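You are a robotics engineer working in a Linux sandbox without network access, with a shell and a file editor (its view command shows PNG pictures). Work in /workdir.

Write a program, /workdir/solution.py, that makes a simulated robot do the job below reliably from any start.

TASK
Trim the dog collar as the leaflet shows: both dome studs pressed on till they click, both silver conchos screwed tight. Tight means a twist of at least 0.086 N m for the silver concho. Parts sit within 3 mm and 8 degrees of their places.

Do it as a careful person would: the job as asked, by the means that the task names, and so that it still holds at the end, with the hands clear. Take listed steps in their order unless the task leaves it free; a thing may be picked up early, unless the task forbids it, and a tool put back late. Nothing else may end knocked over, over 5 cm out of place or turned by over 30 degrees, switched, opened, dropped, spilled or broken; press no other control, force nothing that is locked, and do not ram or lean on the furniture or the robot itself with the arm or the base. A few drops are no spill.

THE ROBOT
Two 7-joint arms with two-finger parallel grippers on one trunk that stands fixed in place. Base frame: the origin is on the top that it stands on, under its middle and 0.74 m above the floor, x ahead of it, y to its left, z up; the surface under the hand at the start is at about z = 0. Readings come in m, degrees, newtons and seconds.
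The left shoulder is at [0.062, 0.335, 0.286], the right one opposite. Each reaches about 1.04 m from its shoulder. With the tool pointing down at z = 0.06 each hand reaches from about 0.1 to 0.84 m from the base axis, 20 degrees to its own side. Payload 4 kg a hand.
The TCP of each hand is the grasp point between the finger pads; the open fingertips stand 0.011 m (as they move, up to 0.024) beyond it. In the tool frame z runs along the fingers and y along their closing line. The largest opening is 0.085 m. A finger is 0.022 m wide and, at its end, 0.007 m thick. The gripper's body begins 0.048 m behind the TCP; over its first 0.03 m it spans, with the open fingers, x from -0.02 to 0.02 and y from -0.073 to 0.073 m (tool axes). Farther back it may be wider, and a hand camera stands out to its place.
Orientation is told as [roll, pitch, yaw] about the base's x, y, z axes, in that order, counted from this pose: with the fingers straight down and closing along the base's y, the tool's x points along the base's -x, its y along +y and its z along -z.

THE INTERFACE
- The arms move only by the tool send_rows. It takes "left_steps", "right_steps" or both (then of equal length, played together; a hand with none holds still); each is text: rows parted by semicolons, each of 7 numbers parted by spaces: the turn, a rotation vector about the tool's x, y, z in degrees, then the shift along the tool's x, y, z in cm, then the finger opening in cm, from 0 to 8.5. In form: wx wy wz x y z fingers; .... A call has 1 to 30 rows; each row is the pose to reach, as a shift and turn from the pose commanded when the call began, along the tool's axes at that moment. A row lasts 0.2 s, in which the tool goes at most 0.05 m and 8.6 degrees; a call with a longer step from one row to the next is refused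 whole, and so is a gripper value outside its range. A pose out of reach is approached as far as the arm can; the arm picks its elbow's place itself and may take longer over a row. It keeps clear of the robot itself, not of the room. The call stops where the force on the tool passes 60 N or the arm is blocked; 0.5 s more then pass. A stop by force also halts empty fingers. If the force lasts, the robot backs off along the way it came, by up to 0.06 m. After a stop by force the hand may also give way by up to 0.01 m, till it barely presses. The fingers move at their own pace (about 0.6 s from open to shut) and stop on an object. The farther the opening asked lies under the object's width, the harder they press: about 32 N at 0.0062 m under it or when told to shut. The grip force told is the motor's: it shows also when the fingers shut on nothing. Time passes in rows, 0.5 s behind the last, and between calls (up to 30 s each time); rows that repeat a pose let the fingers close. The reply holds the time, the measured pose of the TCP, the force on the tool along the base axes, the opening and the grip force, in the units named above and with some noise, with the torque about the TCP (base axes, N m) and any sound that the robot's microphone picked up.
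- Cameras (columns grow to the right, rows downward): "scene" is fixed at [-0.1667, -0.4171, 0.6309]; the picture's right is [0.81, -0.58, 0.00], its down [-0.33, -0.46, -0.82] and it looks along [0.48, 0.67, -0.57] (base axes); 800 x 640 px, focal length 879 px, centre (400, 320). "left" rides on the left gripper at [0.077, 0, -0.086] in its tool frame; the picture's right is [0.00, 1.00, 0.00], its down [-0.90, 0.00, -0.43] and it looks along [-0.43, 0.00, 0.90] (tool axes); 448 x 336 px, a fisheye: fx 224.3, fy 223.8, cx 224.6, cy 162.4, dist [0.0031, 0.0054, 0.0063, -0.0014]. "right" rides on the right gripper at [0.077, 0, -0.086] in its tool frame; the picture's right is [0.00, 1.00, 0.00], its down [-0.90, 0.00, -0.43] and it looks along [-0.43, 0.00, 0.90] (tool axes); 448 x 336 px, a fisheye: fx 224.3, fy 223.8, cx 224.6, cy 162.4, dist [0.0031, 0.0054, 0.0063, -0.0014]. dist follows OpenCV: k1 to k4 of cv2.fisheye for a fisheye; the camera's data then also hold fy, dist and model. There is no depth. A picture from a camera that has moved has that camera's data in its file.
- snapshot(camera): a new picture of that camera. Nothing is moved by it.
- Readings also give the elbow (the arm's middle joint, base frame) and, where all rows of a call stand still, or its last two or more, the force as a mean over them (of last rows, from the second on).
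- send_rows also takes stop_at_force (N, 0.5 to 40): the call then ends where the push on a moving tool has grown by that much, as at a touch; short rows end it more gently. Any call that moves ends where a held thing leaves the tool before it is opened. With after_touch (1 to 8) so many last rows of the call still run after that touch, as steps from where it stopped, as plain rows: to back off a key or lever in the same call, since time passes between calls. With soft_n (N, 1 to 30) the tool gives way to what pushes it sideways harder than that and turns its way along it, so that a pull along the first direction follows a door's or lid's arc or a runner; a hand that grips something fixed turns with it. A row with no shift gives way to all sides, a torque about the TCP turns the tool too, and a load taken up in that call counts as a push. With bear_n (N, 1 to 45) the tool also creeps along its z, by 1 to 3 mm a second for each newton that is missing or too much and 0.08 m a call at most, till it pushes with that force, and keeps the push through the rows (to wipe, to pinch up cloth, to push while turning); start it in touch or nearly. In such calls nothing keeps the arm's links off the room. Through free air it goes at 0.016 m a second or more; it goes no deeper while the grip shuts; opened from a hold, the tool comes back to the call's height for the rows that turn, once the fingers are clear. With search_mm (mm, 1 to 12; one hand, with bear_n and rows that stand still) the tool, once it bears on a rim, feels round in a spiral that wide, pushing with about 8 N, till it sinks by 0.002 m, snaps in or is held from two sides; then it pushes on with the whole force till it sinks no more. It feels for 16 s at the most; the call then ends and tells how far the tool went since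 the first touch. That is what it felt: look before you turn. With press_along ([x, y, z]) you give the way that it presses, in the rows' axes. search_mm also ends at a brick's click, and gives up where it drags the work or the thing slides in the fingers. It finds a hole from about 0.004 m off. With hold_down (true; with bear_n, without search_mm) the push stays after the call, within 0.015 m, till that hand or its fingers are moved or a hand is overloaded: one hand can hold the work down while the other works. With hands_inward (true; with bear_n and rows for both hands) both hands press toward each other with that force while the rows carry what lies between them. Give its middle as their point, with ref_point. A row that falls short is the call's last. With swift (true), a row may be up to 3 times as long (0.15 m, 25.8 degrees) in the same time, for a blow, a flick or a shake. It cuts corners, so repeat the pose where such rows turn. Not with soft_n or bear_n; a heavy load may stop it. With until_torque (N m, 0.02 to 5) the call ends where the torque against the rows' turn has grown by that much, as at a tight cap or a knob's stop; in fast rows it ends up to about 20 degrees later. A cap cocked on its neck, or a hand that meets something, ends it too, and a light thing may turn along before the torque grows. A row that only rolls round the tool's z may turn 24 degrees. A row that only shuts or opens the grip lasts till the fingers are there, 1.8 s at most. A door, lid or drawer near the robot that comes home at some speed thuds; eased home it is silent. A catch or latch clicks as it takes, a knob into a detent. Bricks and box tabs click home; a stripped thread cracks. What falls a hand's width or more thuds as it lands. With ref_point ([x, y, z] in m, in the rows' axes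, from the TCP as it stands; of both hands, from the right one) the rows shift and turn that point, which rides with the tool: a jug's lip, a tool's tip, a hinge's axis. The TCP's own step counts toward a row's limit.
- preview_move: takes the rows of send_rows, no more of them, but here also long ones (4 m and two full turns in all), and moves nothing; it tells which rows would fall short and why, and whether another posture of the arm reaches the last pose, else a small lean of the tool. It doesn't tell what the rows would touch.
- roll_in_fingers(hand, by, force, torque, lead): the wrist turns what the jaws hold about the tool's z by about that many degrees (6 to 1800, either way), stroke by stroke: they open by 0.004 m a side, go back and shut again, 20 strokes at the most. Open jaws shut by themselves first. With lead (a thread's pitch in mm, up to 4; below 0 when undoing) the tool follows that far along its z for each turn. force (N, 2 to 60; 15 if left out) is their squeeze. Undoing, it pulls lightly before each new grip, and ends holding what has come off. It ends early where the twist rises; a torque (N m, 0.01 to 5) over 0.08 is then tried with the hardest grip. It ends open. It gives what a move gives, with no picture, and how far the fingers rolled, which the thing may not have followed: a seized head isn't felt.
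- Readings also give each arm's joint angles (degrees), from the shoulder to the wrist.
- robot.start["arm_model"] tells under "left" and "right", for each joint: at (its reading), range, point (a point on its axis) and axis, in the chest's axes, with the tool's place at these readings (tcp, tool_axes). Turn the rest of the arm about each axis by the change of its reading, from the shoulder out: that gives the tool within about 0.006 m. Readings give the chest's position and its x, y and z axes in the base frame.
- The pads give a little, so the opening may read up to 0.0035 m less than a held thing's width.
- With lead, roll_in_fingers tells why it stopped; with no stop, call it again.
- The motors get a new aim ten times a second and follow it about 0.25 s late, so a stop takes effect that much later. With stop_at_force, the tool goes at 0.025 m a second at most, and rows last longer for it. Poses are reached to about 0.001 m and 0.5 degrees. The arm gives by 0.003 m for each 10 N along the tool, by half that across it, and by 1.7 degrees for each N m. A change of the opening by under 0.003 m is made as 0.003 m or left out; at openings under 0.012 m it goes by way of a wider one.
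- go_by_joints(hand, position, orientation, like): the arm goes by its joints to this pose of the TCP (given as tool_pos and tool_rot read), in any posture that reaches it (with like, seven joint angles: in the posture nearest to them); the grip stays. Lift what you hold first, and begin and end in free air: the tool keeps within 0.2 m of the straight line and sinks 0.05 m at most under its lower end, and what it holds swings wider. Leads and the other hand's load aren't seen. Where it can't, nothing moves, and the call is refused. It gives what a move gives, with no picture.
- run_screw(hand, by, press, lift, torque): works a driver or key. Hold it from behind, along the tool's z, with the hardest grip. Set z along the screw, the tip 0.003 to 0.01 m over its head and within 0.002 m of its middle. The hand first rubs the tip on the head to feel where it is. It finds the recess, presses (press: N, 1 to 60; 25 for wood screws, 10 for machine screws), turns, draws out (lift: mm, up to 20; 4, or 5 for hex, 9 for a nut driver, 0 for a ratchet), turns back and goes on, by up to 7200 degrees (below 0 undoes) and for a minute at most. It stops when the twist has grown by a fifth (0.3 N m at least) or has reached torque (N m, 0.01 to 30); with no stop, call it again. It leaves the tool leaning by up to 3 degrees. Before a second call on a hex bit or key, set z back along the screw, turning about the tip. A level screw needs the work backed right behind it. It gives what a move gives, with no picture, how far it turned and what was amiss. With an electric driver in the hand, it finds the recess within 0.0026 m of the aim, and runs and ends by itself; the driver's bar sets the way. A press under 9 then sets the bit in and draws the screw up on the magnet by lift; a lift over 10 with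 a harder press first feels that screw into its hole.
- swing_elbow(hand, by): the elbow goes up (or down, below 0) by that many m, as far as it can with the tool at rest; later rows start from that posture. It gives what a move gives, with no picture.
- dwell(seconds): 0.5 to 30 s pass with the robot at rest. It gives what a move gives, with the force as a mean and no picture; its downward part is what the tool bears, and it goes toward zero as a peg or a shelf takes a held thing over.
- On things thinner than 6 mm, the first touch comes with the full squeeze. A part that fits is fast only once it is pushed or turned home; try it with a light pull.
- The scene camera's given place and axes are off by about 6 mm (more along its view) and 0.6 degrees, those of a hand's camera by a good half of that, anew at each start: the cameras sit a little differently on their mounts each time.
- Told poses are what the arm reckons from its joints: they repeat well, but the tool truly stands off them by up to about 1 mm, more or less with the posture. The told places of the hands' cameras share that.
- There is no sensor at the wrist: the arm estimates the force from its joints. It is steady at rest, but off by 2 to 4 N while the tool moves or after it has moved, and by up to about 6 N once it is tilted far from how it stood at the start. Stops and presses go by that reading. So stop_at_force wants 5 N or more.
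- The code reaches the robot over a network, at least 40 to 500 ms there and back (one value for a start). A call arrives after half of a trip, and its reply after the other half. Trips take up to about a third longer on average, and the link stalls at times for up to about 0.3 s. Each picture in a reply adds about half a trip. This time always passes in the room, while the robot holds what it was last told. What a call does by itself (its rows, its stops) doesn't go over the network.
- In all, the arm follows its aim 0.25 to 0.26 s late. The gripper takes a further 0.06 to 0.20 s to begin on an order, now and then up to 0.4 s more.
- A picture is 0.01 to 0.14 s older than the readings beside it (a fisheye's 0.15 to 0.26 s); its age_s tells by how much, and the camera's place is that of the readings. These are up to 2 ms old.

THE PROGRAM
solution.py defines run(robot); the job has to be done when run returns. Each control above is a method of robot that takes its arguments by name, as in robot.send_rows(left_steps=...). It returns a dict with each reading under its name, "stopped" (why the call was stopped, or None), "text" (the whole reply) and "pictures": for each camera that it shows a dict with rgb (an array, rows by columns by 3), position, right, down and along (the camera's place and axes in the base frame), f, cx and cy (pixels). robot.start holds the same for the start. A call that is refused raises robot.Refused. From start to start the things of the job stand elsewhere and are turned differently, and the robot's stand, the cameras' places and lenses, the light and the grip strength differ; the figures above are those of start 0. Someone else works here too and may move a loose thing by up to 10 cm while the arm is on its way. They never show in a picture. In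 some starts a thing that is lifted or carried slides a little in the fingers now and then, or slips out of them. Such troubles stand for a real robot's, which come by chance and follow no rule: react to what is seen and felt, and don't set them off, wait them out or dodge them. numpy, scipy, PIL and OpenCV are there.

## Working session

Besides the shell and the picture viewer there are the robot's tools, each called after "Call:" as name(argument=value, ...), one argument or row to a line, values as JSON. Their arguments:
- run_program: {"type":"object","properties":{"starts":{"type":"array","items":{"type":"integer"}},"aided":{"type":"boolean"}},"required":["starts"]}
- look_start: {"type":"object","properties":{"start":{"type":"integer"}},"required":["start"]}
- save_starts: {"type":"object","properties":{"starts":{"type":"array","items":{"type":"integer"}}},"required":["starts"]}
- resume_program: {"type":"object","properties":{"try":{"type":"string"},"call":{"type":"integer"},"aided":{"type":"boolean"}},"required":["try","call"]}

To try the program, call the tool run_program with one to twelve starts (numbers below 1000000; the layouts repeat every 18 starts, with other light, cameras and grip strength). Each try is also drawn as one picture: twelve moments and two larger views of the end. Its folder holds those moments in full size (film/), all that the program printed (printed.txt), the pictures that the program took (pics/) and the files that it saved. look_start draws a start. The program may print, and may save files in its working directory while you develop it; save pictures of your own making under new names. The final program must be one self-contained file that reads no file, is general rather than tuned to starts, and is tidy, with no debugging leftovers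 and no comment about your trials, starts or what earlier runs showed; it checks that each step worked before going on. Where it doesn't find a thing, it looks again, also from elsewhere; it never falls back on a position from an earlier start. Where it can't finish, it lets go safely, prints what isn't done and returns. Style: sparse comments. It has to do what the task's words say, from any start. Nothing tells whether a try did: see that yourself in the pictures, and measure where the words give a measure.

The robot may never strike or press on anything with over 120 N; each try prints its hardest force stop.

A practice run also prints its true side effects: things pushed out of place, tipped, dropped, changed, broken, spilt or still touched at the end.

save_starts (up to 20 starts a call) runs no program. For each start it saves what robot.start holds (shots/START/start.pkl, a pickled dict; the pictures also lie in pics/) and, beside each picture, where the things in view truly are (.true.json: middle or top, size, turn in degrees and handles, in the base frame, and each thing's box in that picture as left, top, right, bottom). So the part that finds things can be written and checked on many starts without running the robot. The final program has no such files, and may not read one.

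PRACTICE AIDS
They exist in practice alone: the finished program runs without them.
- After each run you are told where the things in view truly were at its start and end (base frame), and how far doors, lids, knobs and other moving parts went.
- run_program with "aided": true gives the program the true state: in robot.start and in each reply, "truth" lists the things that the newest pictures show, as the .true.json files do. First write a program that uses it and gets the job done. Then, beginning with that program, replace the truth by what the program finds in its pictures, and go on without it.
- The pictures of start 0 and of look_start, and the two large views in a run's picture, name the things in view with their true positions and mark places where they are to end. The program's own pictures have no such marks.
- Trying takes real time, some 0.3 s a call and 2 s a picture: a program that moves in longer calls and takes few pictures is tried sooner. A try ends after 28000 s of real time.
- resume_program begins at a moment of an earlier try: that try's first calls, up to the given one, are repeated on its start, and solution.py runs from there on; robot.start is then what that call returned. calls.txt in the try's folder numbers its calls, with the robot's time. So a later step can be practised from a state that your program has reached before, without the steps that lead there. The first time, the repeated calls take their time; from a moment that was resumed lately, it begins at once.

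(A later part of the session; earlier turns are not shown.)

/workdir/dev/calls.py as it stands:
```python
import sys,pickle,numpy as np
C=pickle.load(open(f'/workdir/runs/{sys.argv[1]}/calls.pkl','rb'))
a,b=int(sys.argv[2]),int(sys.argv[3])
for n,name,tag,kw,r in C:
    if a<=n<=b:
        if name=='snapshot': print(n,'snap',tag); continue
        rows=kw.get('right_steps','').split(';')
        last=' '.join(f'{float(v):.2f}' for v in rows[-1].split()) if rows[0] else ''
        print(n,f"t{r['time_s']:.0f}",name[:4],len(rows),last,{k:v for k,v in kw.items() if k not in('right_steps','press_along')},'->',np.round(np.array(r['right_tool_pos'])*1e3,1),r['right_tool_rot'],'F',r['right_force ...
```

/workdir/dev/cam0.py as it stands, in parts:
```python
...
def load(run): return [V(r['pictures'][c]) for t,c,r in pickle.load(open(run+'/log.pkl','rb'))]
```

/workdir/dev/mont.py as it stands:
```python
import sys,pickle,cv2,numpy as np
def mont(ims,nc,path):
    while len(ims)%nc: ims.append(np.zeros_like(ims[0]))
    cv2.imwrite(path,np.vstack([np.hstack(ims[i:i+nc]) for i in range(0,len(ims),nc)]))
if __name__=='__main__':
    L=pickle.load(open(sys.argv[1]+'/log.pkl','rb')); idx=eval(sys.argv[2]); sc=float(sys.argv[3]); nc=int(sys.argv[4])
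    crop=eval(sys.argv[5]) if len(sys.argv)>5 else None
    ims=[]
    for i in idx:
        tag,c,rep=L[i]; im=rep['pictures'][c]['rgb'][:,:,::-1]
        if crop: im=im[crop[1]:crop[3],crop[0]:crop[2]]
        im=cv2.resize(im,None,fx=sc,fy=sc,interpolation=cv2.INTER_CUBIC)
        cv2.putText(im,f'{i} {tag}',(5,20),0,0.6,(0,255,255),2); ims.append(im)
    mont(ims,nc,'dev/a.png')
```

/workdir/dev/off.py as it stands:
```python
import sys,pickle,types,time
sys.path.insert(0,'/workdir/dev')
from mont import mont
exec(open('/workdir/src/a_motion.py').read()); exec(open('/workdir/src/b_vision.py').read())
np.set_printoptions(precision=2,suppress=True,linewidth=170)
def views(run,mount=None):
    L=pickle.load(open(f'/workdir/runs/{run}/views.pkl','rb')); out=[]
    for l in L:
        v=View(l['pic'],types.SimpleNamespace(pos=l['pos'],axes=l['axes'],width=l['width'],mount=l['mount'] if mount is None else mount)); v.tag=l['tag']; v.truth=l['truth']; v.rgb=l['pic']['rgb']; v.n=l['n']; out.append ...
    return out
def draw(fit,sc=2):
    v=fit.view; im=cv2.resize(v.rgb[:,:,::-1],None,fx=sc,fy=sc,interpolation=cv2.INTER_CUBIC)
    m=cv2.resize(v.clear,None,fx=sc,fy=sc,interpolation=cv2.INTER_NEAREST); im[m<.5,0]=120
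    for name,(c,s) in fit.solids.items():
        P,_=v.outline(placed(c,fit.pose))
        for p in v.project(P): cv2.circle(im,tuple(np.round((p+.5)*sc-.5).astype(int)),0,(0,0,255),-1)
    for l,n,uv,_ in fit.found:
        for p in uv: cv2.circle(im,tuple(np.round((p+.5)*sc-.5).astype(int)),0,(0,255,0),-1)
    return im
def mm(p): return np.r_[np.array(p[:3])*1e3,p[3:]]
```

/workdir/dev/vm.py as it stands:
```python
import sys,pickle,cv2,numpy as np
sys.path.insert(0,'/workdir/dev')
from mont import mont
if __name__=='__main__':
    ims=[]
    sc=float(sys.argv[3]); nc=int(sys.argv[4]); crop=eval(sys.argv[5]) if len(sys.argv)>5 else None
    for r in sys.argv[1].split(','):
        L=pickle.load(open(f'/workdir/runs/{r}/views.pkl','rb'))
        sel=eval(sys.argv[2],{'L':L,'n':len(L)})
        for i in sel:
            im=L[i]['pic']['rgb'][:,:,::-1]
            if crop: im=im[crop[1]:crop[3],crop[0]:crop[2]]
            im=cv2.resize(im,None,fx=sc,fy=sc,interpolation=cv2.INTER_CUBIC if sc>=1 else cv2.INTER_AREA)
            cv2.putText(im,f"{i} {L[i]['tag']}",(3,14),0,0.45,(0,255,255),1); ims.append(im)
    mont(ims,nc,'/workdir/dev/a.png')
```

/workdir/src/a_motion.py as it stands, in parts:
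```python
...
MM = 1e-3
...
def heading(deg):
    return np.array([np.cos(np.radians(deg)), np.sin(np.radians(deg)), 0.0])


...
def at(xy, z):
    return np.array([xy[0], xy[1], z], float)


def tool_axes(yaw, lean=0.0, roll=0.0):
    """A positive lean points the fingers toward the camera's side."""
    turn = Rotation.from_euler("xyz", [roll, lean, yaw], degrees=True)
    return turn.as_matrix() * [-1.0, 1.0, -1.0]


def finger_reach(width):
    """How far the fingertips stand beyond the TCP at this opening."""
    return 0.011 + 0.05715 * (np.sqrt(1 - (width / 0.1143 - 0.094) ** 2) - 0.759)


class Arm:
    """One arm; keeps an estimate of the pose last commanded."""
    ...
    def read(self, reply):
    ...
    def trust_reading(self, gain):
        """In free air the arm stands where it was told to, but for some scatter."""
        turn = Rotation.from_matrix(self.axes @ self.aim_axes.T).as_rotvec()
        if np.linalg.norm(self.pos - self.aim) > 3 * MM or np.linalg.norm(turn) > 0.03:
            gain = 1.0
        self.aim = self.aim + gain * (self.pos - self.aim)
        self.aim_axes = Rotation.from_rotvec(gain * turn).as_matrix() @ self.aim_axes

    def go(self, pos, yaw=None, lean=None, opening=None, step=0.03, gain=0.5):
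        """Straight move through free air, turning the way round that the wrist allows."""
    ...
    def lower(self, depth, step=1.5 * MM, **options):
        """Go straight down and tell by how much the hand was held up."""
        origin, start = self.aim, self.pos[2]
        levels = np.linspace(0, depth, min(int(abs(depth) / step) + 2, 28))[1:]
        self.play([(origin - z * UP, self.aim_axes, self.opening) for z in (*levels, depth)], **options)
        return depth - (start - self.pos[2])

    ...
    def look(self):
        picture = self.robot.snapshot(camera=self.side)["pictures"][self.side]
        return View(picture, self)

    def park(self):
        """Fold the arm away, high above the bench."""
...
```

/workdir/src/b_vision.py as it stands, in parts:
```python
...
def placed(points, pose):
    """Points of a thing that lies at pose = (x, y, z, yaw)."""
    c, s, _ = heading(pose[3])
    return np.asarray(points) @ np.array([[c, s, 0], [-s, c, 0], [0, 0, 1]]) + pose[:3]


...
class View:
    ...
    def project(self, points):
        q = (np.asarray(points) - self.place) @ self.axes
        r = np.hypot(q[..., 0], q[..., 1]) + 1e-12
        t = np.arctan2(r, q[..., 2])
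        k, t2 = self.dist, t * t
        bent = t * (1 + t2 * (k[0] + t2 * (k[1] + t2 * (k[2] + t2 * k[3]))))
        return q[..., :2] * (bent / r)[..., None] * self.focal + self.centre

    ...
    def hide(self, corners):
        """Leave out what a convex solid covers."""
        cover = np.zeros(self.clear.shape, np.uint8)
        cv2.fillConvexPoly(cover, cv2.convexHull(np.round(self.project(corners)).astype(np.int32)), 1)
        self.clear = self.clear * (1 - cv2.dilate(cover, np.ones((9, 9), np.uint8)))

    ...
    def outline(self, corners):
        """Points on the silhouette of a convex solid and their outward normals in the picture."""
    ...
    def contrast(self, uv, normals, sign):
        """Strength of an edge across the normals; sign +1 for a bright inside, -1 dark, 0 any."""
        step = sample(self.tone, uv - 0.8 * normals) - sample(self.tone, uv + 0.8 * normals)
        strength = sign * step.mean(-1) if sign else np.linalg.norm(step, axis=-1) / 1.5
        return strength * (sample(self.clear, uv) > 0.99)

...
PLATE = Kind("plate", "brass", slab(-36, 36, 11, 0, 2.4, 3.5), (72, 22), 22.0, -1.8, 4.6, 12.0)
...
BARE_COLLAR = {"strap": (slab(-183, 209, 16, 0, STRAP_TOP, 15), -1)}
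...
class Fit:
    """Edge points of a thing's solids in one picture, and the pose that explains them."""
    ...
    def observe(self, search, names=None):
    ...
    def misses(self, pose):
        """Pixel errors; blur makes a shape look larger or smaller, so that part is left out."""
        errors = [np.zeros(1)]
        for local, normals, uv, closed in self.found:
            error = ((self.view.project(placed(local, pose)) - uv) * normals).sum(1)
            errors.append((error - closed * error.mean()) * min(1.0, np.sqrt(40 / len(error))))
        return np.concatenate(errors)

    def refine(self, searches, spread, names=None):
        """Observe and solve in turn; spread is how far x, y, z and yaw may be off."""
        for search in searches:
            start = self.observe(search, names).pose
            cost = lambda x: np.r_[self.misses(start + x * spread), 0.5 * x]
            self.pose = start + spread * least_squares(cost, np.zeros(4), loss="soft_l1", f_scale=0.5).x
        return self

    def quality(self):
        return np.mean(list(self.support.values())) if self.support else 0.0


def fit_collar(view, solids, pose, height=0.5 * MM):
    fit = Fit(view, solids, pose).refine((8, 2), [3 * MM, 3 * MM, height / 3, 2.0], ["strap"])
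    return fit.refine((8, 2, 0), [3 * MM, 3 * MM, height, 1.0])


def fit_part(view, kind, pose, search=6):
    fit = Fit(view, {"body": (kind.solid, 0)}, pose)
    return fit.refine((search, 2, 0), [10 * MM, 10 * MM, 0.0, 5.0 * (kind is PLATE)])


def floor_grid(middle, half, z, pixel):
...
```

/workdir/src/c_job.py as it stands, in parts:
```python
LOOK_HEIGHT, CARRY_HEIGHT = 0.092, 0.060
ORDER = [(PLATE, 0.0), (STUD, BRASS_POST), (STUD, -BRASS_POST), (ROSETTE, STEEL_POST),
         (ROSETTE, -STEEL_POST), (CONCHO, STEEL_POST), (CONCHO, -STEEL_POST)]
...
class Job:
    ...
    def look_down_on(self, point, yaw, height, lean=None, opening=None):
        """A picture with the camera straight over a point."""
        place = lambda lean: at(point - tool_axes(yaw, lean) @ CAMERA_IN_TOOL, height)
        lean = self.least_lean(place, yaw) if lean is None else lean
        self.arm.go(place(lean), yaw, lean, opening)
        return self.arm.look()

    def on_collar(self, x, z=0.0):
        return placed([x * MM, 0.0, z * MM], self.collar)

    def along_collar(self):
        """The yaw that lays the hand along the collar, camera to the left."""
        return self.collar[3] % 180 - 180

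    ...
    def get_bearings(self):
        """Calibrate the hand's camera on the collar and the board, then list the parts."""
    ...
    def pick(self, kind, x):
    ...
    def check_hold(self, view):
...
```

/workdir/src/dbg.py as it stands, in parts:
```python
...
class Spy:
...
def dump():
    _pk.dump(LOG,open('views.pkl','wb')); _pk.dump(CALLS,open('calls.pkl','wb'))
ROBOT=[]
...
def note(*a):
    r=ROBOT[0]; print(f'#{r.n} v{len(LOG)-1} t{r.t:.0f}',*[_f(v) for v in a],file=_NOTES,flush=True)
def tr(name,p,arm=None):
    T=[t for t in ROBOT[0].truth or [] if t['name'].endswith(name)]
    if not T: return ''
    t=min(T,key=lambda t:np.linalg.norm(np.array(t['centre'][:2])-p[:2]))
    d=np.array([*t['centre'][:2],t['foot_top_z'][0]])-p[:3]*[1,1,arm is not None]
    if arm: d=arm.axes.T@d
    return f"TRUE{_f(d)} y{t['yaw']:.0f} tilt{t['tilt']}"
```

```bash
cd /workdir && tail -n 2 runs/018*/notes.txt; cat > dev/t10.py <<'E'
exec(open('/workdir/dev/off.py').read())
run=sys.argv[1]; i=int(sys.argv[2])
V=views(run); v=V[i]
pose=np.array([.292,.1155,0,82.4])
f=fit_part(v,PLATE,np.r_[v.tool_pos+v.tool_axes@[0,0,.0227],82.4]); v.hide(placed(PLATE.solid,f.pose))
ims=[]
fit=Fit(v,BARE_COLLAR,pose).observe(0); ims.append(draw(fit)); print(fit.support)
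fit=Fit(v,BARE_COLLAR,pose).refine((8, 2), [3 * MM, 3 * MM, .16*MM, 2.0], ["strap"]);ims.append(draw(fit)); print(fit.support,mm(fit.pose-pose))
fit.refine((8,2,0),[3 * MM, 3 * MM, .5*MM, 1.0]);ims.append(draw(fit)); print(fit.support,mm(fit.pose-pose))
mont([im[:400,280:620] for im in ims],3,'/workdir/dev/a.png')
E
python3 dev/t10.py 018_start13 12
```

```text
#39 v12 t75 held 0.89 [0.28 -0.42 0] 0.23 TRUE[-0.26 0.46 0.3] y82 tilt0
#39 v12 t75 aim 0.0000 0.44 {'strap': 0.84, ('post', -27.0): 0.0, ('post', 27.0): 0.0} [-2.29 -18.8 0 0.01]
{'strap': np.float64(0.8431372549019608), ('rivet', -167): np.float64(1.0), ('post', -27.0): np.float64(1.0), ('post', 27.0): np.float64(0.75)}
{'strap': np.float64(0.9090909090909091)} [-1.04 -9.71 -0.03 -0.02]
{'strap': np.float64(0.8392857142857143), ('rivet', -167): np.float64(0.47058823529411764), ('rivet', -149): np.float64(1.0), ('post', -27.0): np.float64(0.16666666666666666), ('post', 27.0): np.float64(0.0)} [ -2.1  -17.66  -0.45  -0.07]
```

View /workdir/dev/a.png

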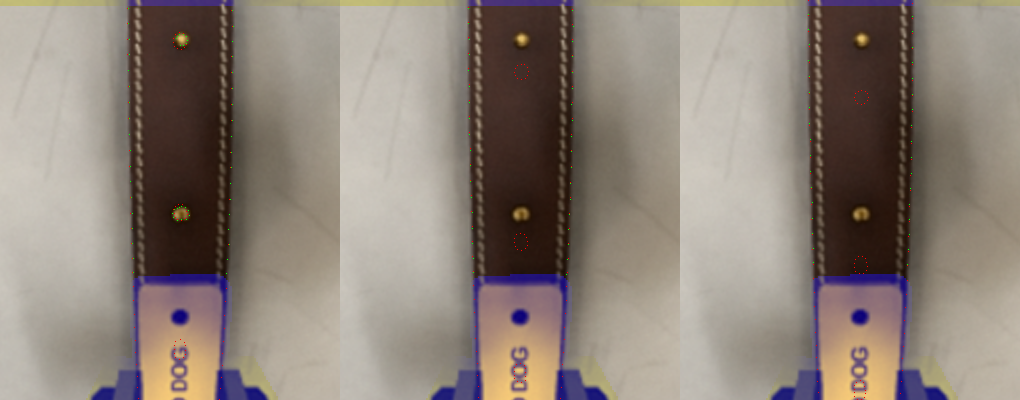

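```bash
cd /workdir && python3 - <<'E'
p='src/b_vision.py'; s=open(p).read()
a=s.index('    def refine('); b=s.index('    def quality(')
s=s[:a]+'''    def refine(self, searches, spread, names=None):
        """Observe and solve in turn; spread is how far it may be off along, across, up and in yaw."""
        for search in searches:
            start = self.observe(search, names).pose
            moved = lambda x: np.r_[placed((x * spread)[:3], start), start[3] + x[3] * spread[3]]
            cost = lambda x: np.r_[self.misses(moved(x)), 0.5 * x]
            self.pose = moved(least_squares(cost, np.zeros(4), loss="soft_l1", f_scale=0.5).x)
        return self

    def slide(self, span):
        """Shift the pose along the strap to where the things on it fit best."""
        steps = np.arange(-span, span, 0.5 * MM)[:, None, None] * heading(self.pose[3])
        score = np.zeros(len(steps))
        for name, (corners, sign) in self.solids.items():
            if name != "strap":
                points, normals = self.view.outline(placed(corners, self.pose))
                strength = self.view.contrast(self.view.project(points + steps), normals, sign)
                score += np.sqrt(np.clip(strength, 0, 0.6) + 0.01).mean(1)
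        self.pose[:3] += steps[np.argmax(score), 0]
        return self

'''+s[b:]
s=s.replace('''    fit = Fit(view, solids, pose).refine((8, 2), [3 * MM, 3 * MM, height / 3, 2.0], ["strap"])
    return fit.refine((8, 2, 0), [3 * MM, 3 * MM, height, 1.0])''','''    fit = Fit(view, solids, pose).refine((8, 2), [0.0, 3 * MM, height / 3, 2.0], ["strap"])
    return fit.slide(0.015).refine((1.5 + height / MM, 2, 0), [2 * MM, 2 * MM, height, 1.0])''')
open(p,'w').write(s)
E
cat src/a_motion.py src/b_vision.py src/c_job.py src/t_x.py src/dbg.py > solution.py
```

```text
(no output)
```

Call:
run_program(
  starts=[13],
  aided=true,
)

```text
start 13: the program crashed; ended at 178 s after 98 calls; force stops 0; side effects: none; picture: runs/019_start13/film.png
truly, at the start (base frame, m): dog collar middle [0.293, 0.111, 0.006], turned 82.0 degrees; brass plate middle [0.412, 0.088, 0.018], turned -88.0 degrees; leather rosette middle [0.406, 0.283, 0.019], turned -88.0 degrees; leather rosette middle [0.416, -0.045, 0.019], turned -88.0 degrees; silver concho middle [0.408, 0.218, 0.022], turned 92.0 degrees; dome stud middle [0.41, 0.165, 0.022], turned 92.0 degrees; silver concho middle [0.418, -0.107, 0.022], turned 92.0 degrees; dome stud middle [0.415, 0.011, 0.022], turned 92.0 degrees; collar leaflet middle [0.584, 0.081, 0.133], turned -91.0 degrees; peg board middle [0.412, 0.09, 0.01], turned -88.0 degrees; maul head middle [0.42, -0.295, 0.031], turned -90.0 degrees; leather ring middle [0.33, -0.24, 0.006], turned -90.0 degrees; leather ring middle [0.26, -0.24, 0.006], turned -90.0 degrees; leather ring middle [0.33, -0.31, 0.006], turned -90.0 degrees; leather ring middle [0.26, -0.31, 0.006], turned -90.0 degrees
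truly, at the end (base frame, m): dog collar middle [0.292, 0.11, 0.006], turned 82.0 degrees; brass plate middle [0.275, 0.064, 0.006], turned 106.0 degrees; leather rosette middle [0.406, 0.283, 0.019], turned -88.0 degrees; leather rosette middle [0.416, -0.045, 0.019], turned -88.0 degrees; silver concho middle [0.408, 0.218, 0.022], turned 92.0 degrees; dome stud middle [0.41, 0.165, 0.022], turned 92.0 degrees; silver concho middle [0.418, -0.107, 0.022], turned 92.0 degrees; dome stud middle [0.415, 0.011, 0.022], turned 92.0 degrees; peg board middle [0.412, 0.09, 0.01], turned -88.0 degrees; leather ring middle [0.26, -0.24, 0.006], turned -90.0 degrees; leather ring middle [0.33, -0.24, 0.006], turned -90.0 degrees; collar leaflet middle [0.584, 0.081, 0.133], turned -91.0 degrees; leather ring middle [0.26, -0.31, 0.006], turned -90.0 degrees; leather ring middle [0.33, -0.31, 0.006], turned -90.0 degrees; maul head middle [0.42, -0.295, 0.031], turned -90.0 degrees
Traceback (most recent call last):
  File "solution.py", line 824, in run
    view=job.look_down_on(job.on_collar(x),yaw,CARRY_HEIGHT,0.0); job.check_hold(view); job.aim_at(x,view)
  File "solution.py", line 514, in look_down_on
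    self.arm.go(place(lean), yaw, lean, opening)
    ~~~~~~~~~~~^^^^^^^^^^^^^^^^^^^^^^^^^^^^^^^^^
  File "solution.py", line 116, in go
    raise Trouble(f"the {self.side} arm fell short ({self.stopped or 'out of reach'})")
<run_path>.Trouble: the right arm fell short (stopped in row 4 (right hand): the held thing left the tool; the commanded pose is now the measured one)
```

```bash
cd /workdir && grep -E "PROBE|grip|stud |thread|bear|ends" runs/019*/notes.txt | grep -vE "part|place|held" | cut -d' ' -f4-; grep held runs/019*/notes.txt | cut -d' ' -f2,6-7 | tr '\n' ';'
```

```text
ends [np.float64(0.41), np.float64(0.85)]
grip [0.57 -0 22.8] 0.0220 33.50 [-0.15 0.73 0.4]
PROBE plate [1.88 0.03] [2.05 -0.19] h 12.30 F [-1.65 0.52 -9.8] shift 
PROBE plate [-1.56 -0.02] [-1.73 0.21] h 8.50 F [0.94 0.99 -1.3] shift [-0.68 -0.31 0 0.08]
PROBE plate [-0.21 1.51] [-0.23 1.42] h 11.10 F [-1.85 -1.07 -6.1] shift 
PROBE plate [0.02 -1.34] [0.37 -0.98] h 12.20 F [-1.92 -0.05 -8.2] shift 
PROBE plate [1.07 -0.27] [1.53 0.18] h 12.10 F [-0.22 -0.17 -6] shift 
PROBE plate [-1.04 -0.19] [-1.24 -0.17] h 8.50 F [-1 0.03 -1.3] shift [-0.62 -0.49 0 0.02]
v12 [0.7 -1.04;v13 [0.26 -0.31;v14 [0.29 -0.76;v15 [0.05 -0.75;
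```

```bash
cd /workdir && python3 dev/calls.py 019_start13 92 98; python3 - <<'E'
import pickle
C=pickle.load(open('runs/019_start13/calls.pkl','rb'))
r=C[-1][4]; print([l for l in r['text'].split('\n') if not l.startswith(('left','chest'))])
print([(c[0],c[4]['right_gripper_width'],c[4]['right_grip_force']) for c in C[32::6] if 'right_gripper_width' in c[4]])
E
ls runs/019_start13/film
```

```text
92 t168 send 4 0.15 -0.00 -0.00 7.66 0.02 -0.04 0.00 {} -> [291.6 114.6  59.8] [0.1, 0.2, -97.0] F [1.5, -1.7, -0.1] Tz 0.0 w 0.022 
93 t169 send 2 0.05 -0.05 0.18 -0.10 0.05 1.86 0.00 {} -> [291.5 113.   41.8] [0.1, 0.1, -97.6] F [1.0, -1.3, 1.5] Tz -0.1 w 0.022 
94 t171 send 6 0.05 -0.05 -0.09 0.01 0.01 0.43 0.00 {} -> [291.6 113.1  37.3] [0.1, 0.1, -97.6] F [0.7, -1.2, 1.8] Tz -0.03 w 0.022 
95 t173 send 7 0.00 0.00 0.00 0.00 0.00 0.57 0.00 {} -> [291.6 112.8  31.6] [0.1, 0.1, -97.6] F [1.3, -0.8, 0.8] Tz -0.02 w 0.022 
96 t175 send 7 0.00 0.00 0.00 0.00 0.00 -0.80 0.00 {} -> [291.8 113.   39.4] [0.1, 0.1, -97.6] F [0.6, -1.2, -0.8] Tz -0.15 w 0.022 
97 t177 send 5 0.00 0.00 0.00 0.00 0.00 -2.04 0.00 {} -> [292.1 113.2  60.4] [0.1, 0.1, -97.6] F [1.1, -0.5, 0.6] Tz -0.18 w 0.022 
98 t178 send 4 0.05 -0.05 -0.09 -7.64 -0.11 0.01 0.00 {} -> [280.5  37.1  60.1] [0.1, 0.1, -97.5] F [1.1, 0.1, 1.5] Tz 0.04 w 0.0 stopped in row 4 (right hand): the held thing left the tool; the commanded pose is now the measured one
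['time_s: 178.2', 'right_tool_pos: [0.2805, 0.0371, 0.0601]', 'right_tool_rot: [0.1, 0.1, -97.5]', 'right_force: [1.1, 0.1, 1.5]', 'right_torque: [0.01, 0.25, 0.04]', 'right_gripper_width: 0.0', 'right_grip_force: 25.5', 'right_joint angles: [56.5, 36.0, -3.3, 108.9, 3.4, 35.0, 20.5]', 'right_elbow: [0.2009, -0.1268, 0.626]', "right joints allow a turn about the tool's z of: [260.0, -210.0]", 'stopped in row 4 (right hand): the held thing left the tool; the commanded pose is now the measured one']
[(33, 0.022, 33.5), (45, 0.022, 34.6), (51, 0.022, 33.9), (57, 0.022, 34.0), (63, 0.022, 33.7), (69, 0.022, 33.4), (75, 0.022, 33.8), (81, 0.022, 33.7), (87, 0.022, 34.1), (93, 0.022, 33.9)]
00_0s.png
01_17s.png
02_40s.png
03_53s.png
04_64s.png
05_84s.png
06_95s.png
07_112s.png
08_127s.png
09_141s.png
10_169s.png
11_178s.png
```

View /workdir/runs/019_start13/film.png

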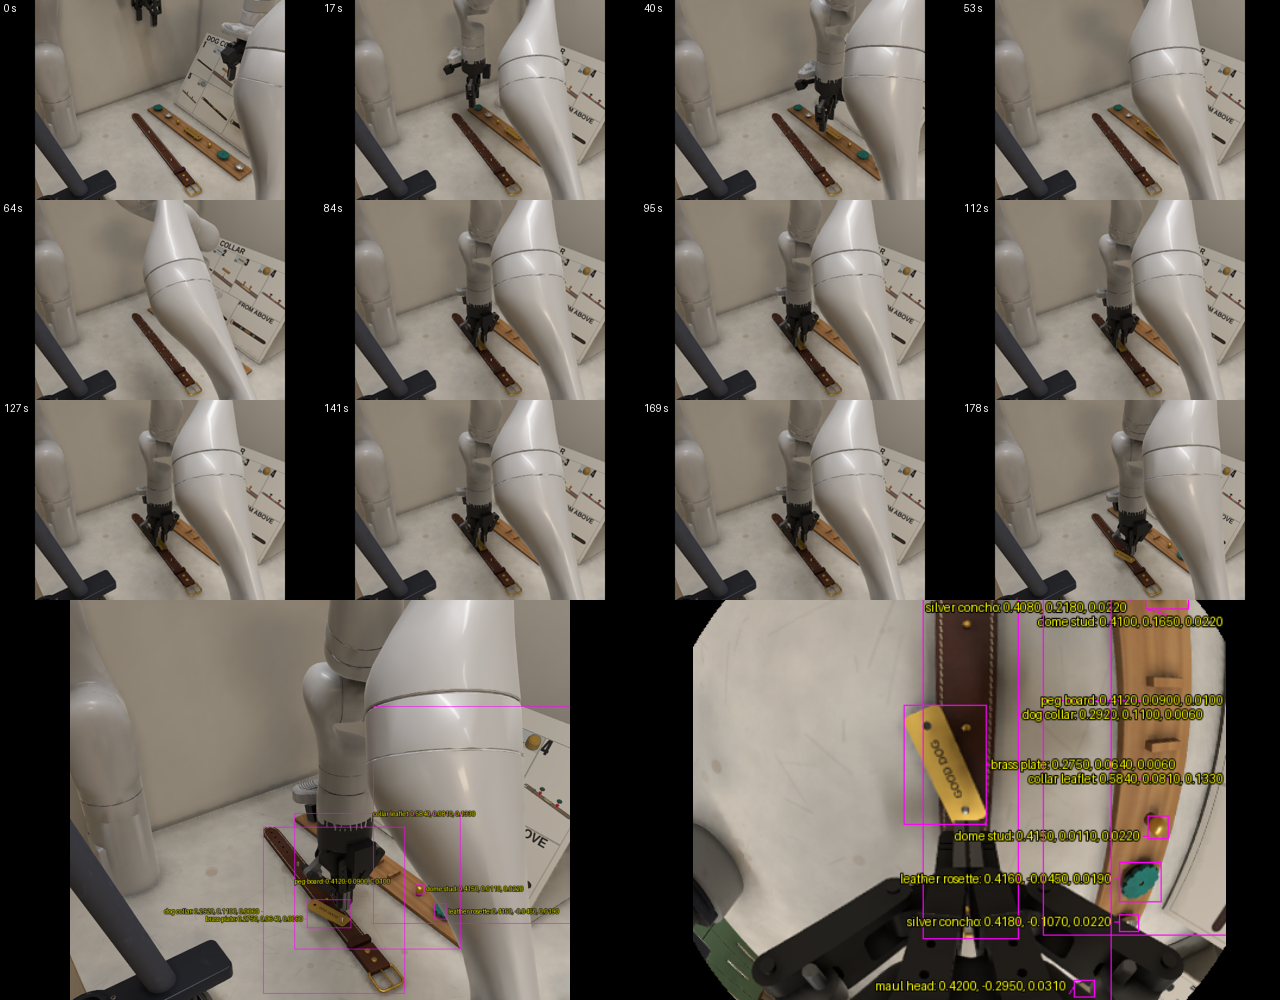

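```bash
cd /workdir && python3 - <<'E'
import json,glob,numpy as np
for s in range(18):
    T={}
    for f in glob.glob(f'shots/{s}/**/*.true.json',recursive=True):
        d=json.load(open(f)); d=d if isinstance(d,list) else d.get('things',d)
        for t in d: T.setdefault(t['name'],t)
    g=lambda n:(np.array(T[n]['centre'][:2]),T[n]['yaw']) if n in T else (np.zeros(2),None)
    c,b,p,l=g('dog collar'),g('peg board'),g('brass plate'),g('collar leaflet')
    n=np.array([-np.sin(np.radians(b[1])),np.cos(np.radians(b[1]))]); u=np.array([np.cos(np.radians(c[1])),np.sin(np.radians(c[1]))])
    print(s,'collar',c[0],c[1],'board',b[0],b[1],'plate',p[1],'gap at ends',[int(1e3*abs((c[0]+k*u-b[0])@n)) for k in(-.2,0,.2)],'leaflet',int(1e3*abs((l[0]-b[0])@n)))
E
```

```text
0 collar [0.193 0.177] 99.0 board [0.385 0.071] -91.0 plate -91.0 gap at ends [159, 193, 228] leaflet 184
1 collar [0.18  0.339] 90.0 board [0.257 0.293] -90.0 plate -90.0 gap at ends [77, 77, 77] leaflet 163
2 collar [0.192 0.2  ] 92.0 board [0.305 0.08 ] -90.0 plate -90.0 gap at ends [106, 112, 119] leaflet 157
3 collar [0.229 0.06 ] -83.0 board [0.406 0.162] -84.0 plate -84.0 gap at ends [190, 186, 183] leaflet 186
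4 collar [0.221 0.136] 104.0 board [0.405 0.05 ] -87.0 plate -87.0 gap at ends [141, 179, 217] leaflet 195
5 collar [0.255 0.13 ] -96.0 board [0.371 0.088] -90.0 plate -90.0 gap at ends [95, 115, 136] leaflet 187
6 collar [0.258 0.116] 100.0 board [0.405 0.08 ] -90.0 plate -90.0 gap at ends [112, 147, 181] leaflet 183
7 collar [0.238 0.106] 98.0 board [0.347 0.172] -93.0 plate -93.0 gap at ends [67, 105, 143] leaflet 256
8 collar [0.22  0.062] 124.0 board [0.405 0.08 ] -90.0 plate -90.0 gap at ends [73, 185, 296] leaflet 157
9 collar [0.191 0.037] -112.0 board [0.376 0.08 ] -92.0 plate -92.0 gap at ends [114, 183, 251] leaflet 197
10 collar [0.237 0.083] -73.0 board [0.376 0.194] -91.0 plate -91.0 gap at ends [198, 137, 75] leaflet 182
11 collar [0.289 0.07 ] 79.0 board [0.408 0.056] -90.0 plate -90.0 gap at ends [157, 119, 80] leaflet 177
12 collar [0.19  0.097] -79.0 board [0.332 0.113] -93.0 plate -93.0 gap at ends [189, 140, 92] leaflet 174
13 collar [0.293 0.111] 82.0 board [0.412 0.09 ] -88.0 plate -88.0 gap at ends [152, 118, 83] leaflet 171
14 collar [0.291 0.026] -82.0 board [0.409 0.091] -87.0 plate -87.0 gap at ends [138, 121, 103] leaflet 175
15 collar [0.264 0.201] 92.0 board [0.371 0.102] -97.0 plate -97.0 gap at ends [86, 118, 149] leaflet 203
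16 collar [0.205 0.396] -82.0 board [0.351 0.268] -87.0 plate -87.0 gap at ends [156, 139, 121] leaflet 166
17 collar [0.247 0.101] -106.0 board [0.383 0.034] -92.0 plate -92.0 gap at ends [89, 138, 186] leaflet 195
```

```bash
cd /workdir && cat > src/t_x.py <<'E'
def run(robot):
    robot = Spy(robot); ROBOT.append(robot)
    job=Job(robot); arm=job.arm
    _f0=Arm.fingers
    def fingers(self,o):
        _f0(self,o)
        if o==0: robot.tag='ref'; self.look()
    Arm.fingers=fingers
    try:
        job.idle.park(); job.get_bearings()
        job.collar_y=job.collar[3]; job.collar[3]=job.collar[3]
        side=heading(job.along_collar()+90)
        spots=[(0,.055),(60,.05),(-27,0.002),(130,.05),(-76,.019),(-90,.06),(110,.012)]
        for (kind,x),(sx,off) in zip(ORDER,spots):
            try:
                job.pick(kind,x)
                p=job.on_collar(sx)+off*side
                arm.go(at(p,0.048),job.along_collar())
                robot.tag='held'; job.check_hold(arm.look())
                arm.fingers(0.06); job.hold=None
                robot.tag='dropped'
                job.look_down_on(p,job.along_collar(),LOOK_HEIGHT); note('DROP',kind.name,tr(kind.name,p))
            except Trouble as t: note('TROUBLE',t); arm.fingers(.06); job.hold=None
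        job.get_bearings()
    finally: dump()
E
cat src/a_motion.py src/b_vision.py src/c_job.py src/t_x.py src/dbg.py > solution.py
```

```text
(no output)
```

Call:
run_program(
  starts=[0,6],
  aided=true,
)

```text
start 0: the program ran to its end; ended at 214 s after 156 calls; force stops 0; side effects: none; picture: runs/020_start0/film.png
truly, at the start (base frame, m): dog collar middle [0.193, 0.177, 0.006], turned 99.0 degrees; brass plate middle [0.385, 0.069, 0.018], turned -91.0 degrees; leather rosette middle [0.388, 0.264, 0.019], turned -91.0 degrees; leather rosette middle [0.383, -0.064, 0.019], turned -91.0 degrees; silver concho middle [0.387, 0.199, 0.022], turned 89.0 degrees; dome stud middle [0.386, 0.146, 0.022], turned 89.0 degrees; silver concho middle [0.382, -0.126, 0.022], turned 89.0 degrees; dome stud middle [0.383, -0.008, 0.022], turned 89.0 degrees; peg board middle [0.385, 0.071, 0.01], turned -91.0 degrees; collar leaflet middle [0.571, 0.16, 0.133], turned -90.0 degrees; leather ring middle [0.33, -0.24, 0.006], turned -90.0 degrees; leather ring middle [0.26, -0.24, 0.006], turned -90.0 degrees; maul head middle [0.42, -0.295, 0.031], turned -90.0 degrees; leather ring middle [0.33, -0.31, 0.006], turned -90.0 degrees; leather ring middle [0.26, -0.31, 0.006], turned -90.0 degrees
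truly, at the end (base frame, m): dog collar middle [0.193, 0.177, 0.006], turned 99.0 degrees; brass plate middle [0.246, 0.188, 0.001], turned 97.0 degrees; leather rosette middle [0.217, 0.315, 0.002], turned -82.0 degrees; leather rosette middle [0.226, 0.108, 0.005], turned -81.0 degrees; silver concho middle [0.256, 0.099, 0.005], turned 99.0 degrees; dome stud middle [0.231, 0.247, 0.005], turned 99.0 degrees; silver concho middle [0.381, -0.126, 0.022], turned 89.0 degrees; dome stud middle [0.196, 0.153, 0.014], turned 99.0 degrees; peg board middle [0.383, 0.071, 0.01], turned -91.0 degrees; collar leaflet middle [0.571, 0.16, 0.133], turned -90.0 degrees; leather ring middle [0.26, -0.24, 0.006], turned -90.0 degrees; leather ring middle [0.33, -0.24, 0.006], turned -90.0 degrees

start 6: the program ran to its end; ended at 205 s after 146 calls; force stops 0; side effects: none; picture: runs/020_start6/film.png
truly, at the start (base frame, m): dog collar middle [0.258, 0.116, 0.006], turned 100.0 degrees; brass plate middle [0.405, 0.077, 0.018], turned -90.0 degrees; leather rosette middle [0.405, 0.272, 0.019], turned -90.0 degrees; leather rosette middle [0.405, -0.056, 0.019], turned -90.0 degrees; silver concho middle [0.405, 0.207, 0.022], turned 90.0 degrees; dome stud middle [0.405, 0.154, 0.022], turned 90.0 degrees; silver concho middle [0.405, -0.118, 0.022], turned 90.0 degrees; dome stud middle [0.405, 0.0, 0.022], turned 90.0 degrees; collar leaflet middle [0.589, 0.017, 0.133], turned -98.0 degrees; peg board middle [0.405, 0.08, 0.01], turned -90.0 degrees; leather ring middle [0.33, -0.24, 0.006], turned -90.0 degrees; leather ring middle [0.26, -0.24, 0.006], turned -90.0 degrees; maul head middle [0.42, -0.295, 0.031], turned -90.0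 degrees; leather ring middle [0.33, -0.31, 0.006], turned -90.0 degrees; leather ring middle [0.26, -0.31, 0.006], turned -90.0 degrees
truly, at the end (base frame, m):
```

```bash
cd /workdir && for r in runs/020*; do echo $r; grep -E "DROP|TROUBLE|held|mount|ends" $r/notes.txt | cut -d' ' -f2,4-; done
```

```text
runs/020_start0
v9 ends [np.float64(0.45), np.float64(0.84)]
v9 mount [0.52 -2.43 3.21] [-0.5 -0.16 -0.11] 0.14 [190.5 179.3 0 98.8] [383.8 70.1 0 -90.9] [1.47 1.58 2.4 0.21]
v13 held 0.92 [-1.13 -0.84 0] 0.0076 TRUE[-0.34 0.67 0.3] y98 tilt1
v14 DROP plate TRUE[1.11 0.24 0] y97 tilt0
v18 held 1.00 [-0.47 -1.57 -0] 0.0000 TRUE[0.1 0.5 0.3] y99 tilt0
v19 DROP stud TRUE[0.24 0.71 0] y99 tilt0
v23 held 0.97 [-0.56 -1.07 0] 0.0000 TRUE[1.05 0.39 0.3] y99 tilt0
v24 DROP stud TRUE[-0.66 0.04 9] y99 tilt0
v28 held 0.89 [-1.02 -1.12 0] 0.0000 TRUE[-0.81 0.05 0.5] y-81 tilt1
v29 DROP rosette TRUE[-3.03 -0.46 0] y-82 tilt0
v33 held 0.88 [-0.25 -1.18 -0] 0.0000 TRUE[0.01 0.42 0.3] y-81 tilt0
v34 DROP rosette TRUE[5.03 0.85 0] y-81 tilt11
v38 held 0.82 [-1.98 3.27 -0.01] 0.0000 TRUE[0.03 0.68 -0.3] y98 tilt1
v39 DROP concho TRUE[-7.63 -0.59 0] y99 tilt0
v41 TROUBLE the concho has been moved
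v51 ends [np.float64(0.41), np.float64(0.85)]
v51 mount [1.12 -2.33 3.04] [-0.48 -0.27 -0.1] 0.17 [190.4 179.4 0 98.8] [382.2 70.2 0 -91.0] [1.12 0.97 3.6 0.22]
runs/020_start6
v9 ends [np.float64(0.43), np.float64(0.85)]
v9 mount [-1.35 0.47 3.36] [-0.09 0.2 -0.2] 0.13 [256.5 119.5 0 100.1] [405.2 79.8 0 -89.8] [1.15 0.79 1.97 0.25]
v12 TROUBLE the plate is not in the fingers
v16 held 1.00 [-0.71 0.75 -0] 0.0000 TRUE[-0.53 0.87 0.9] y100 tilt4
v17 DROP stud 
v21 held 1.00 [-1.88 1.41 0] 0.0000 
v22 DROP stud 
v26 held 0.88 [-0.26 0.91 -0] 0.0000 
v27 DROP rosette 
v30 TROUBLE the right arm fell short (stopped in row 5 (right hand): the held thing left the tool; the commanded pose is now the measured one)
v34 held 0.90 [-1.26 2.42 0.01] 0.0000 
v35 DROP concho 
v37 TROUBLE the concho has been moved
v47 ends [np.float64(0.39), np.float64(0.86)]
v47 mount [-1.71 0.46 3.34] [-0.12 0.27 -0.05] 0.15 [256.4 119.8 0 100.0] [406.1 79.5 0 -89.8] [1.03 1.13 1.7 0.2]
```

```bash
cd /workdir && grep -E "grip|hover|part " runs/020_start6/notes.txt | head -3;  grep -B3 "concho has" runs/020_start*/notes.txt | cut -d: -f2- | cut -c1-170; python3 dev/vm.py 020_start0,020_start6 "[i for i in range(n) if L[i]['tag']=='dropped']+[n-12,n-11]" 1.3 5 "(130,0,320,200)"
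```

```text
#25 v10 t45 part plate 0.97 1.00 [404.7 77.3 17.0 -89.8] [-0.51 0.03 0 0.01] TRUE[0.3 -0.35 17.0] y-90 tilt0
#29 v11 t53 hover 0.0000 0.96 [-0.15 -0.21 0 -0.2]
#35 v12 t61 grip [0.49 -0 23.1] 0.0000 21.10 [0.4 0.75 2.5]
runs/020_start0/notes.txt-#130 v39 t176 DROP concho TRUE[-7.63 -0.59 0] y99 tilt0
runs/020_start0/notes.txt-#133 v40 t180 part concho 0.97 0.98 [379.5 -125.8 17.0 -90.9] [0.75 0.55 0 0] TRUE[1.48 -0.21 17.0] y89 tilt0
runs/020_start0/notes.txt-#135 v41 t181 hover 0.0000 0.87 [-0.03 -3.01 0 0]
#135 v41 t181 TROUBLE the concho has been moved
--
runs/020_start6/notes.txt-#120 v35 t167 DROP concho 
runs/020_start6/notes.txt-#123 v36 t170 part concho 0.98 1.00 [405.4 -116.9 17.0 -89.8] [0.57 -0.24 0 0] 
runs/020_start6/notes.txt-#125 v37 t172 hover 0.0000 0.97 [0.81 -2.98 0 0]
#125 v37 t172 TROUBLE the concho has been moved
```

View /workdir/dev/a.png

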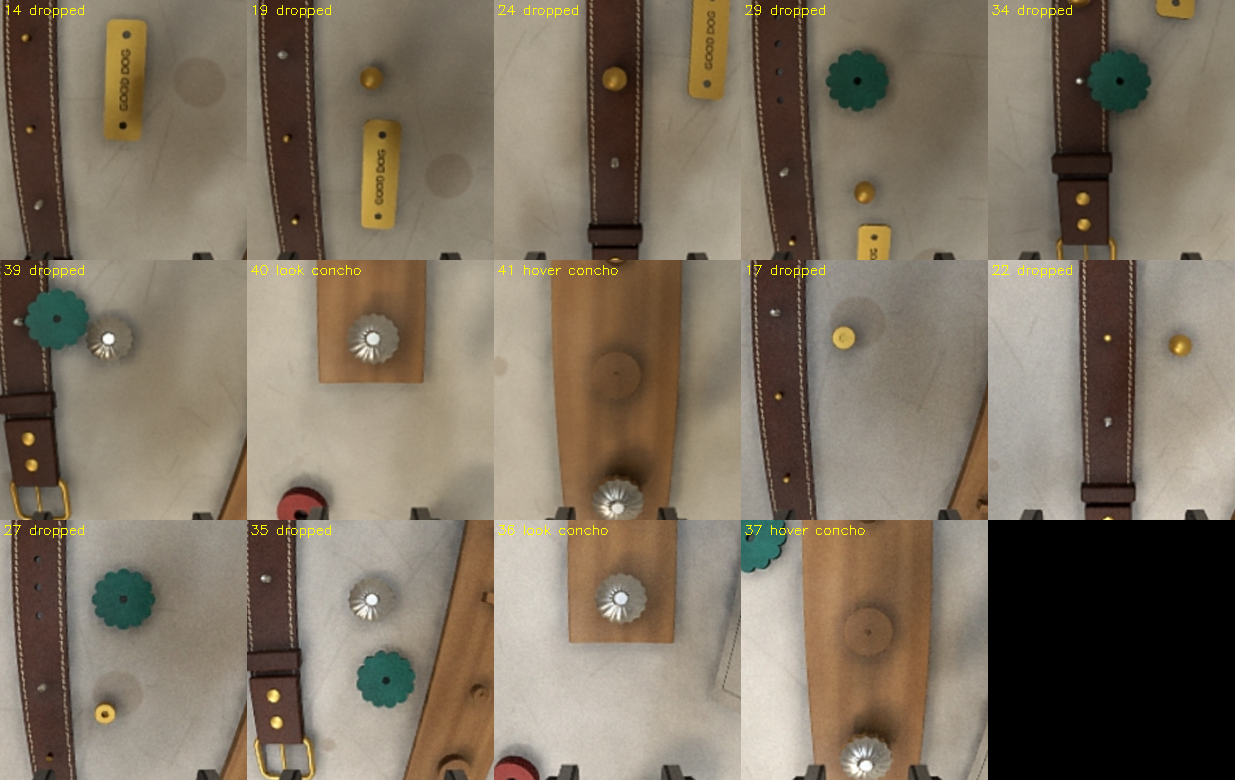

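```bash
cd /workdir && python3 dev/calls.py 020_start6 29 36 | cut -c1-190; python3 dev/calls.py 020_start6 46 54 | cut -c1-190;  python3 dev/vm.py 020_start6 "[11,12,15,16,20,21,33,34]" 2.5 4 "(165,120,285,245)"
```

```text
29 snap hover plate
30 t54 send 2 0.10 -0.05 -0.04 -0.02 0.03 1.36 3.50 {} -> [405.3  77.4  47.9] [-0.2, -0.1, 90.2] F [0.5, 0.1, 0.4] Tz -0.02 w 0.0353 
31 t56 send 6 -0.10 0.05 0.01 0.00 0.03 0.41 3.50 {} -> [404.2  77.9  44. ] [-0.2, -0.1, 90.1] F [-0.4, 0.5, 0.1] Tz 0.13 w 0.0353 
32 t58 send 6 0.00 0.00 0.00 0.01 -0.01 0.00 3.50 {} -> [404.6  77.1  43.5] [-0.2, -0.1, 90.1] F [-1.1, 0.0, 0.7] Tz -0.03 w 0.0353 
33 t60 send 4 0.00 0.00 0.00 0.00 0.00 0.38 3.50 {} -> [404.5  77.8  40.1] [-0.2, -0.1, 90.1] F [-0.6, 0.8, -0.3] Tz 0.05 w 0.0353 
34 t61 send 2 0.00 0.00 0.00 0.00 0.00 0.00 0.00 {} -> [405.1  78.1  42.2] [-0.2, -0.1, 90.2] F [-0.5, 0.7, 3.2] Tz -0.09 w 0.0 
35 snap ref
36 t63 send 2 0.00 0.00 0.00 0.00 0.00 0.00 6.00 {} -> [404.4  77.4  40.1] [0.1, 0.1, 90.2] F [-0.4, 1.0, 1.2] Tz 0.14 w 0.0601 
46 t78 send 2 0.00 0.00 0.00 0.00 0.00 0.00 0.00 {} -> [405.  154.2  42.9] [0.0, 0.0, -89.8] F [-1.4, 1.1, 1.4] Tz 0.04 w 0.0133 
47 snap ref
48 t80 send 6 0.00 0.00 0.00 0.00 0.00 -0.60 0.00 {} -> [405.  153.9  48.4] [0.0, 0.0, -89.8] F [-0.6, 0.7, -1.2] Tz -0.14 w 0.0133 
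49 t82 send 3 0.00 0.00 0.00 0.00 0.00 -1.15 0.00 {} -> [404.5 154.1  60.4] [0.0, 0.0, -89.8] F [0.0, 0.5, -0.1] Tz 0.05 w 0.0133 
50 t83 send 5 0.00 0.00 -9.93 3.34 -10.94 1.22 0.00 {} -> [295.2 186.8  48.2] [-0.1, 0.2, -80.0] F [-0.5, 1.1, -0.5] Tz -0.14 w 0.0133 
51 snap held
52 t85 send 2 0.00 0.00 0.00 0.00 0.00 0.00 6.00 {} -> [295.3 186.8  48. ] [-0.1, 0.2, -80.0] F [-0.4, 1.1, -0.5] Tz -0.14 w 0.0605 
53 t86 send 4 -0.05 -0.10 -0.06 -7.66 0.01 -4.40 6.00 {} -> [308.9 111.3  91.6] [0.2, -0.2, -79.9] F [-1.1, 0.0, 0.4] Tz -0.04 w 0.0605 
54 snap dropped
```

View /workdir/dev/a.png

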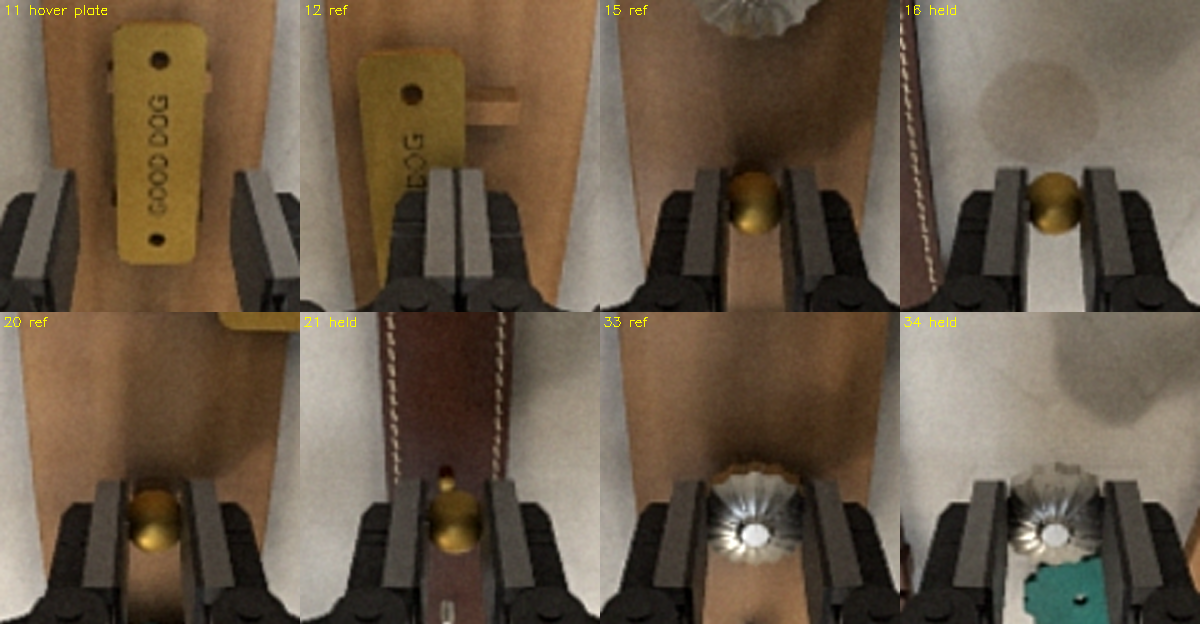

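```bash
cd /workdir && cat > src/t_x.py <<'E'
def run(robot):
    robot = Spy(robot); ROBOT.append(robot)
    arm, idle = Arm(robot, "right"), Arm(robot, "left")
    idle.park()
    T={t['name']:t for t in robot.start['truth']}
    b=np.array(T['peg board']['centre']); u=heading(T['peg board']['yaw'])
    for p,top,yaw,w in ((b-.065*heading(0),0,-90,.022),(b-.065*heading(0),0,90,.022),(b-.065*heading(0),0,-90,0.0),(b-.065*heading(0),0,-90,0.036),(b-.065*heading(0)+.15*u,0,-90,.022),(b-.06*heading(0)-.15*u,0,-90,.022),(b-.160*u,.008,-90,.022),(b+.167*u,.008,-90,.022)):
        arm.go(at(arm.pos,.075)); arm.go(at(p,.075),yaw,0.0,w); arm.go(at(p,top+finger_reach(w)+.005))
        out=[]
        for d in (6,2,2,2):
            arm.lower(d*MM); out.append(f"{(arm.pos[2]-finger_reach(arm.width)-top)*1e3:.1f}/{arm.force[2]:.0f}N")
        note('touch',yaw,w,top,*out,arm.width)
        arm.lower(-.01); arm.trust_reading(1)
    dump()
E
cat src/a_motion.py src/b_vision.py src/t_x.py src/dbg.py > solution.py
```

```text
(no output)
```

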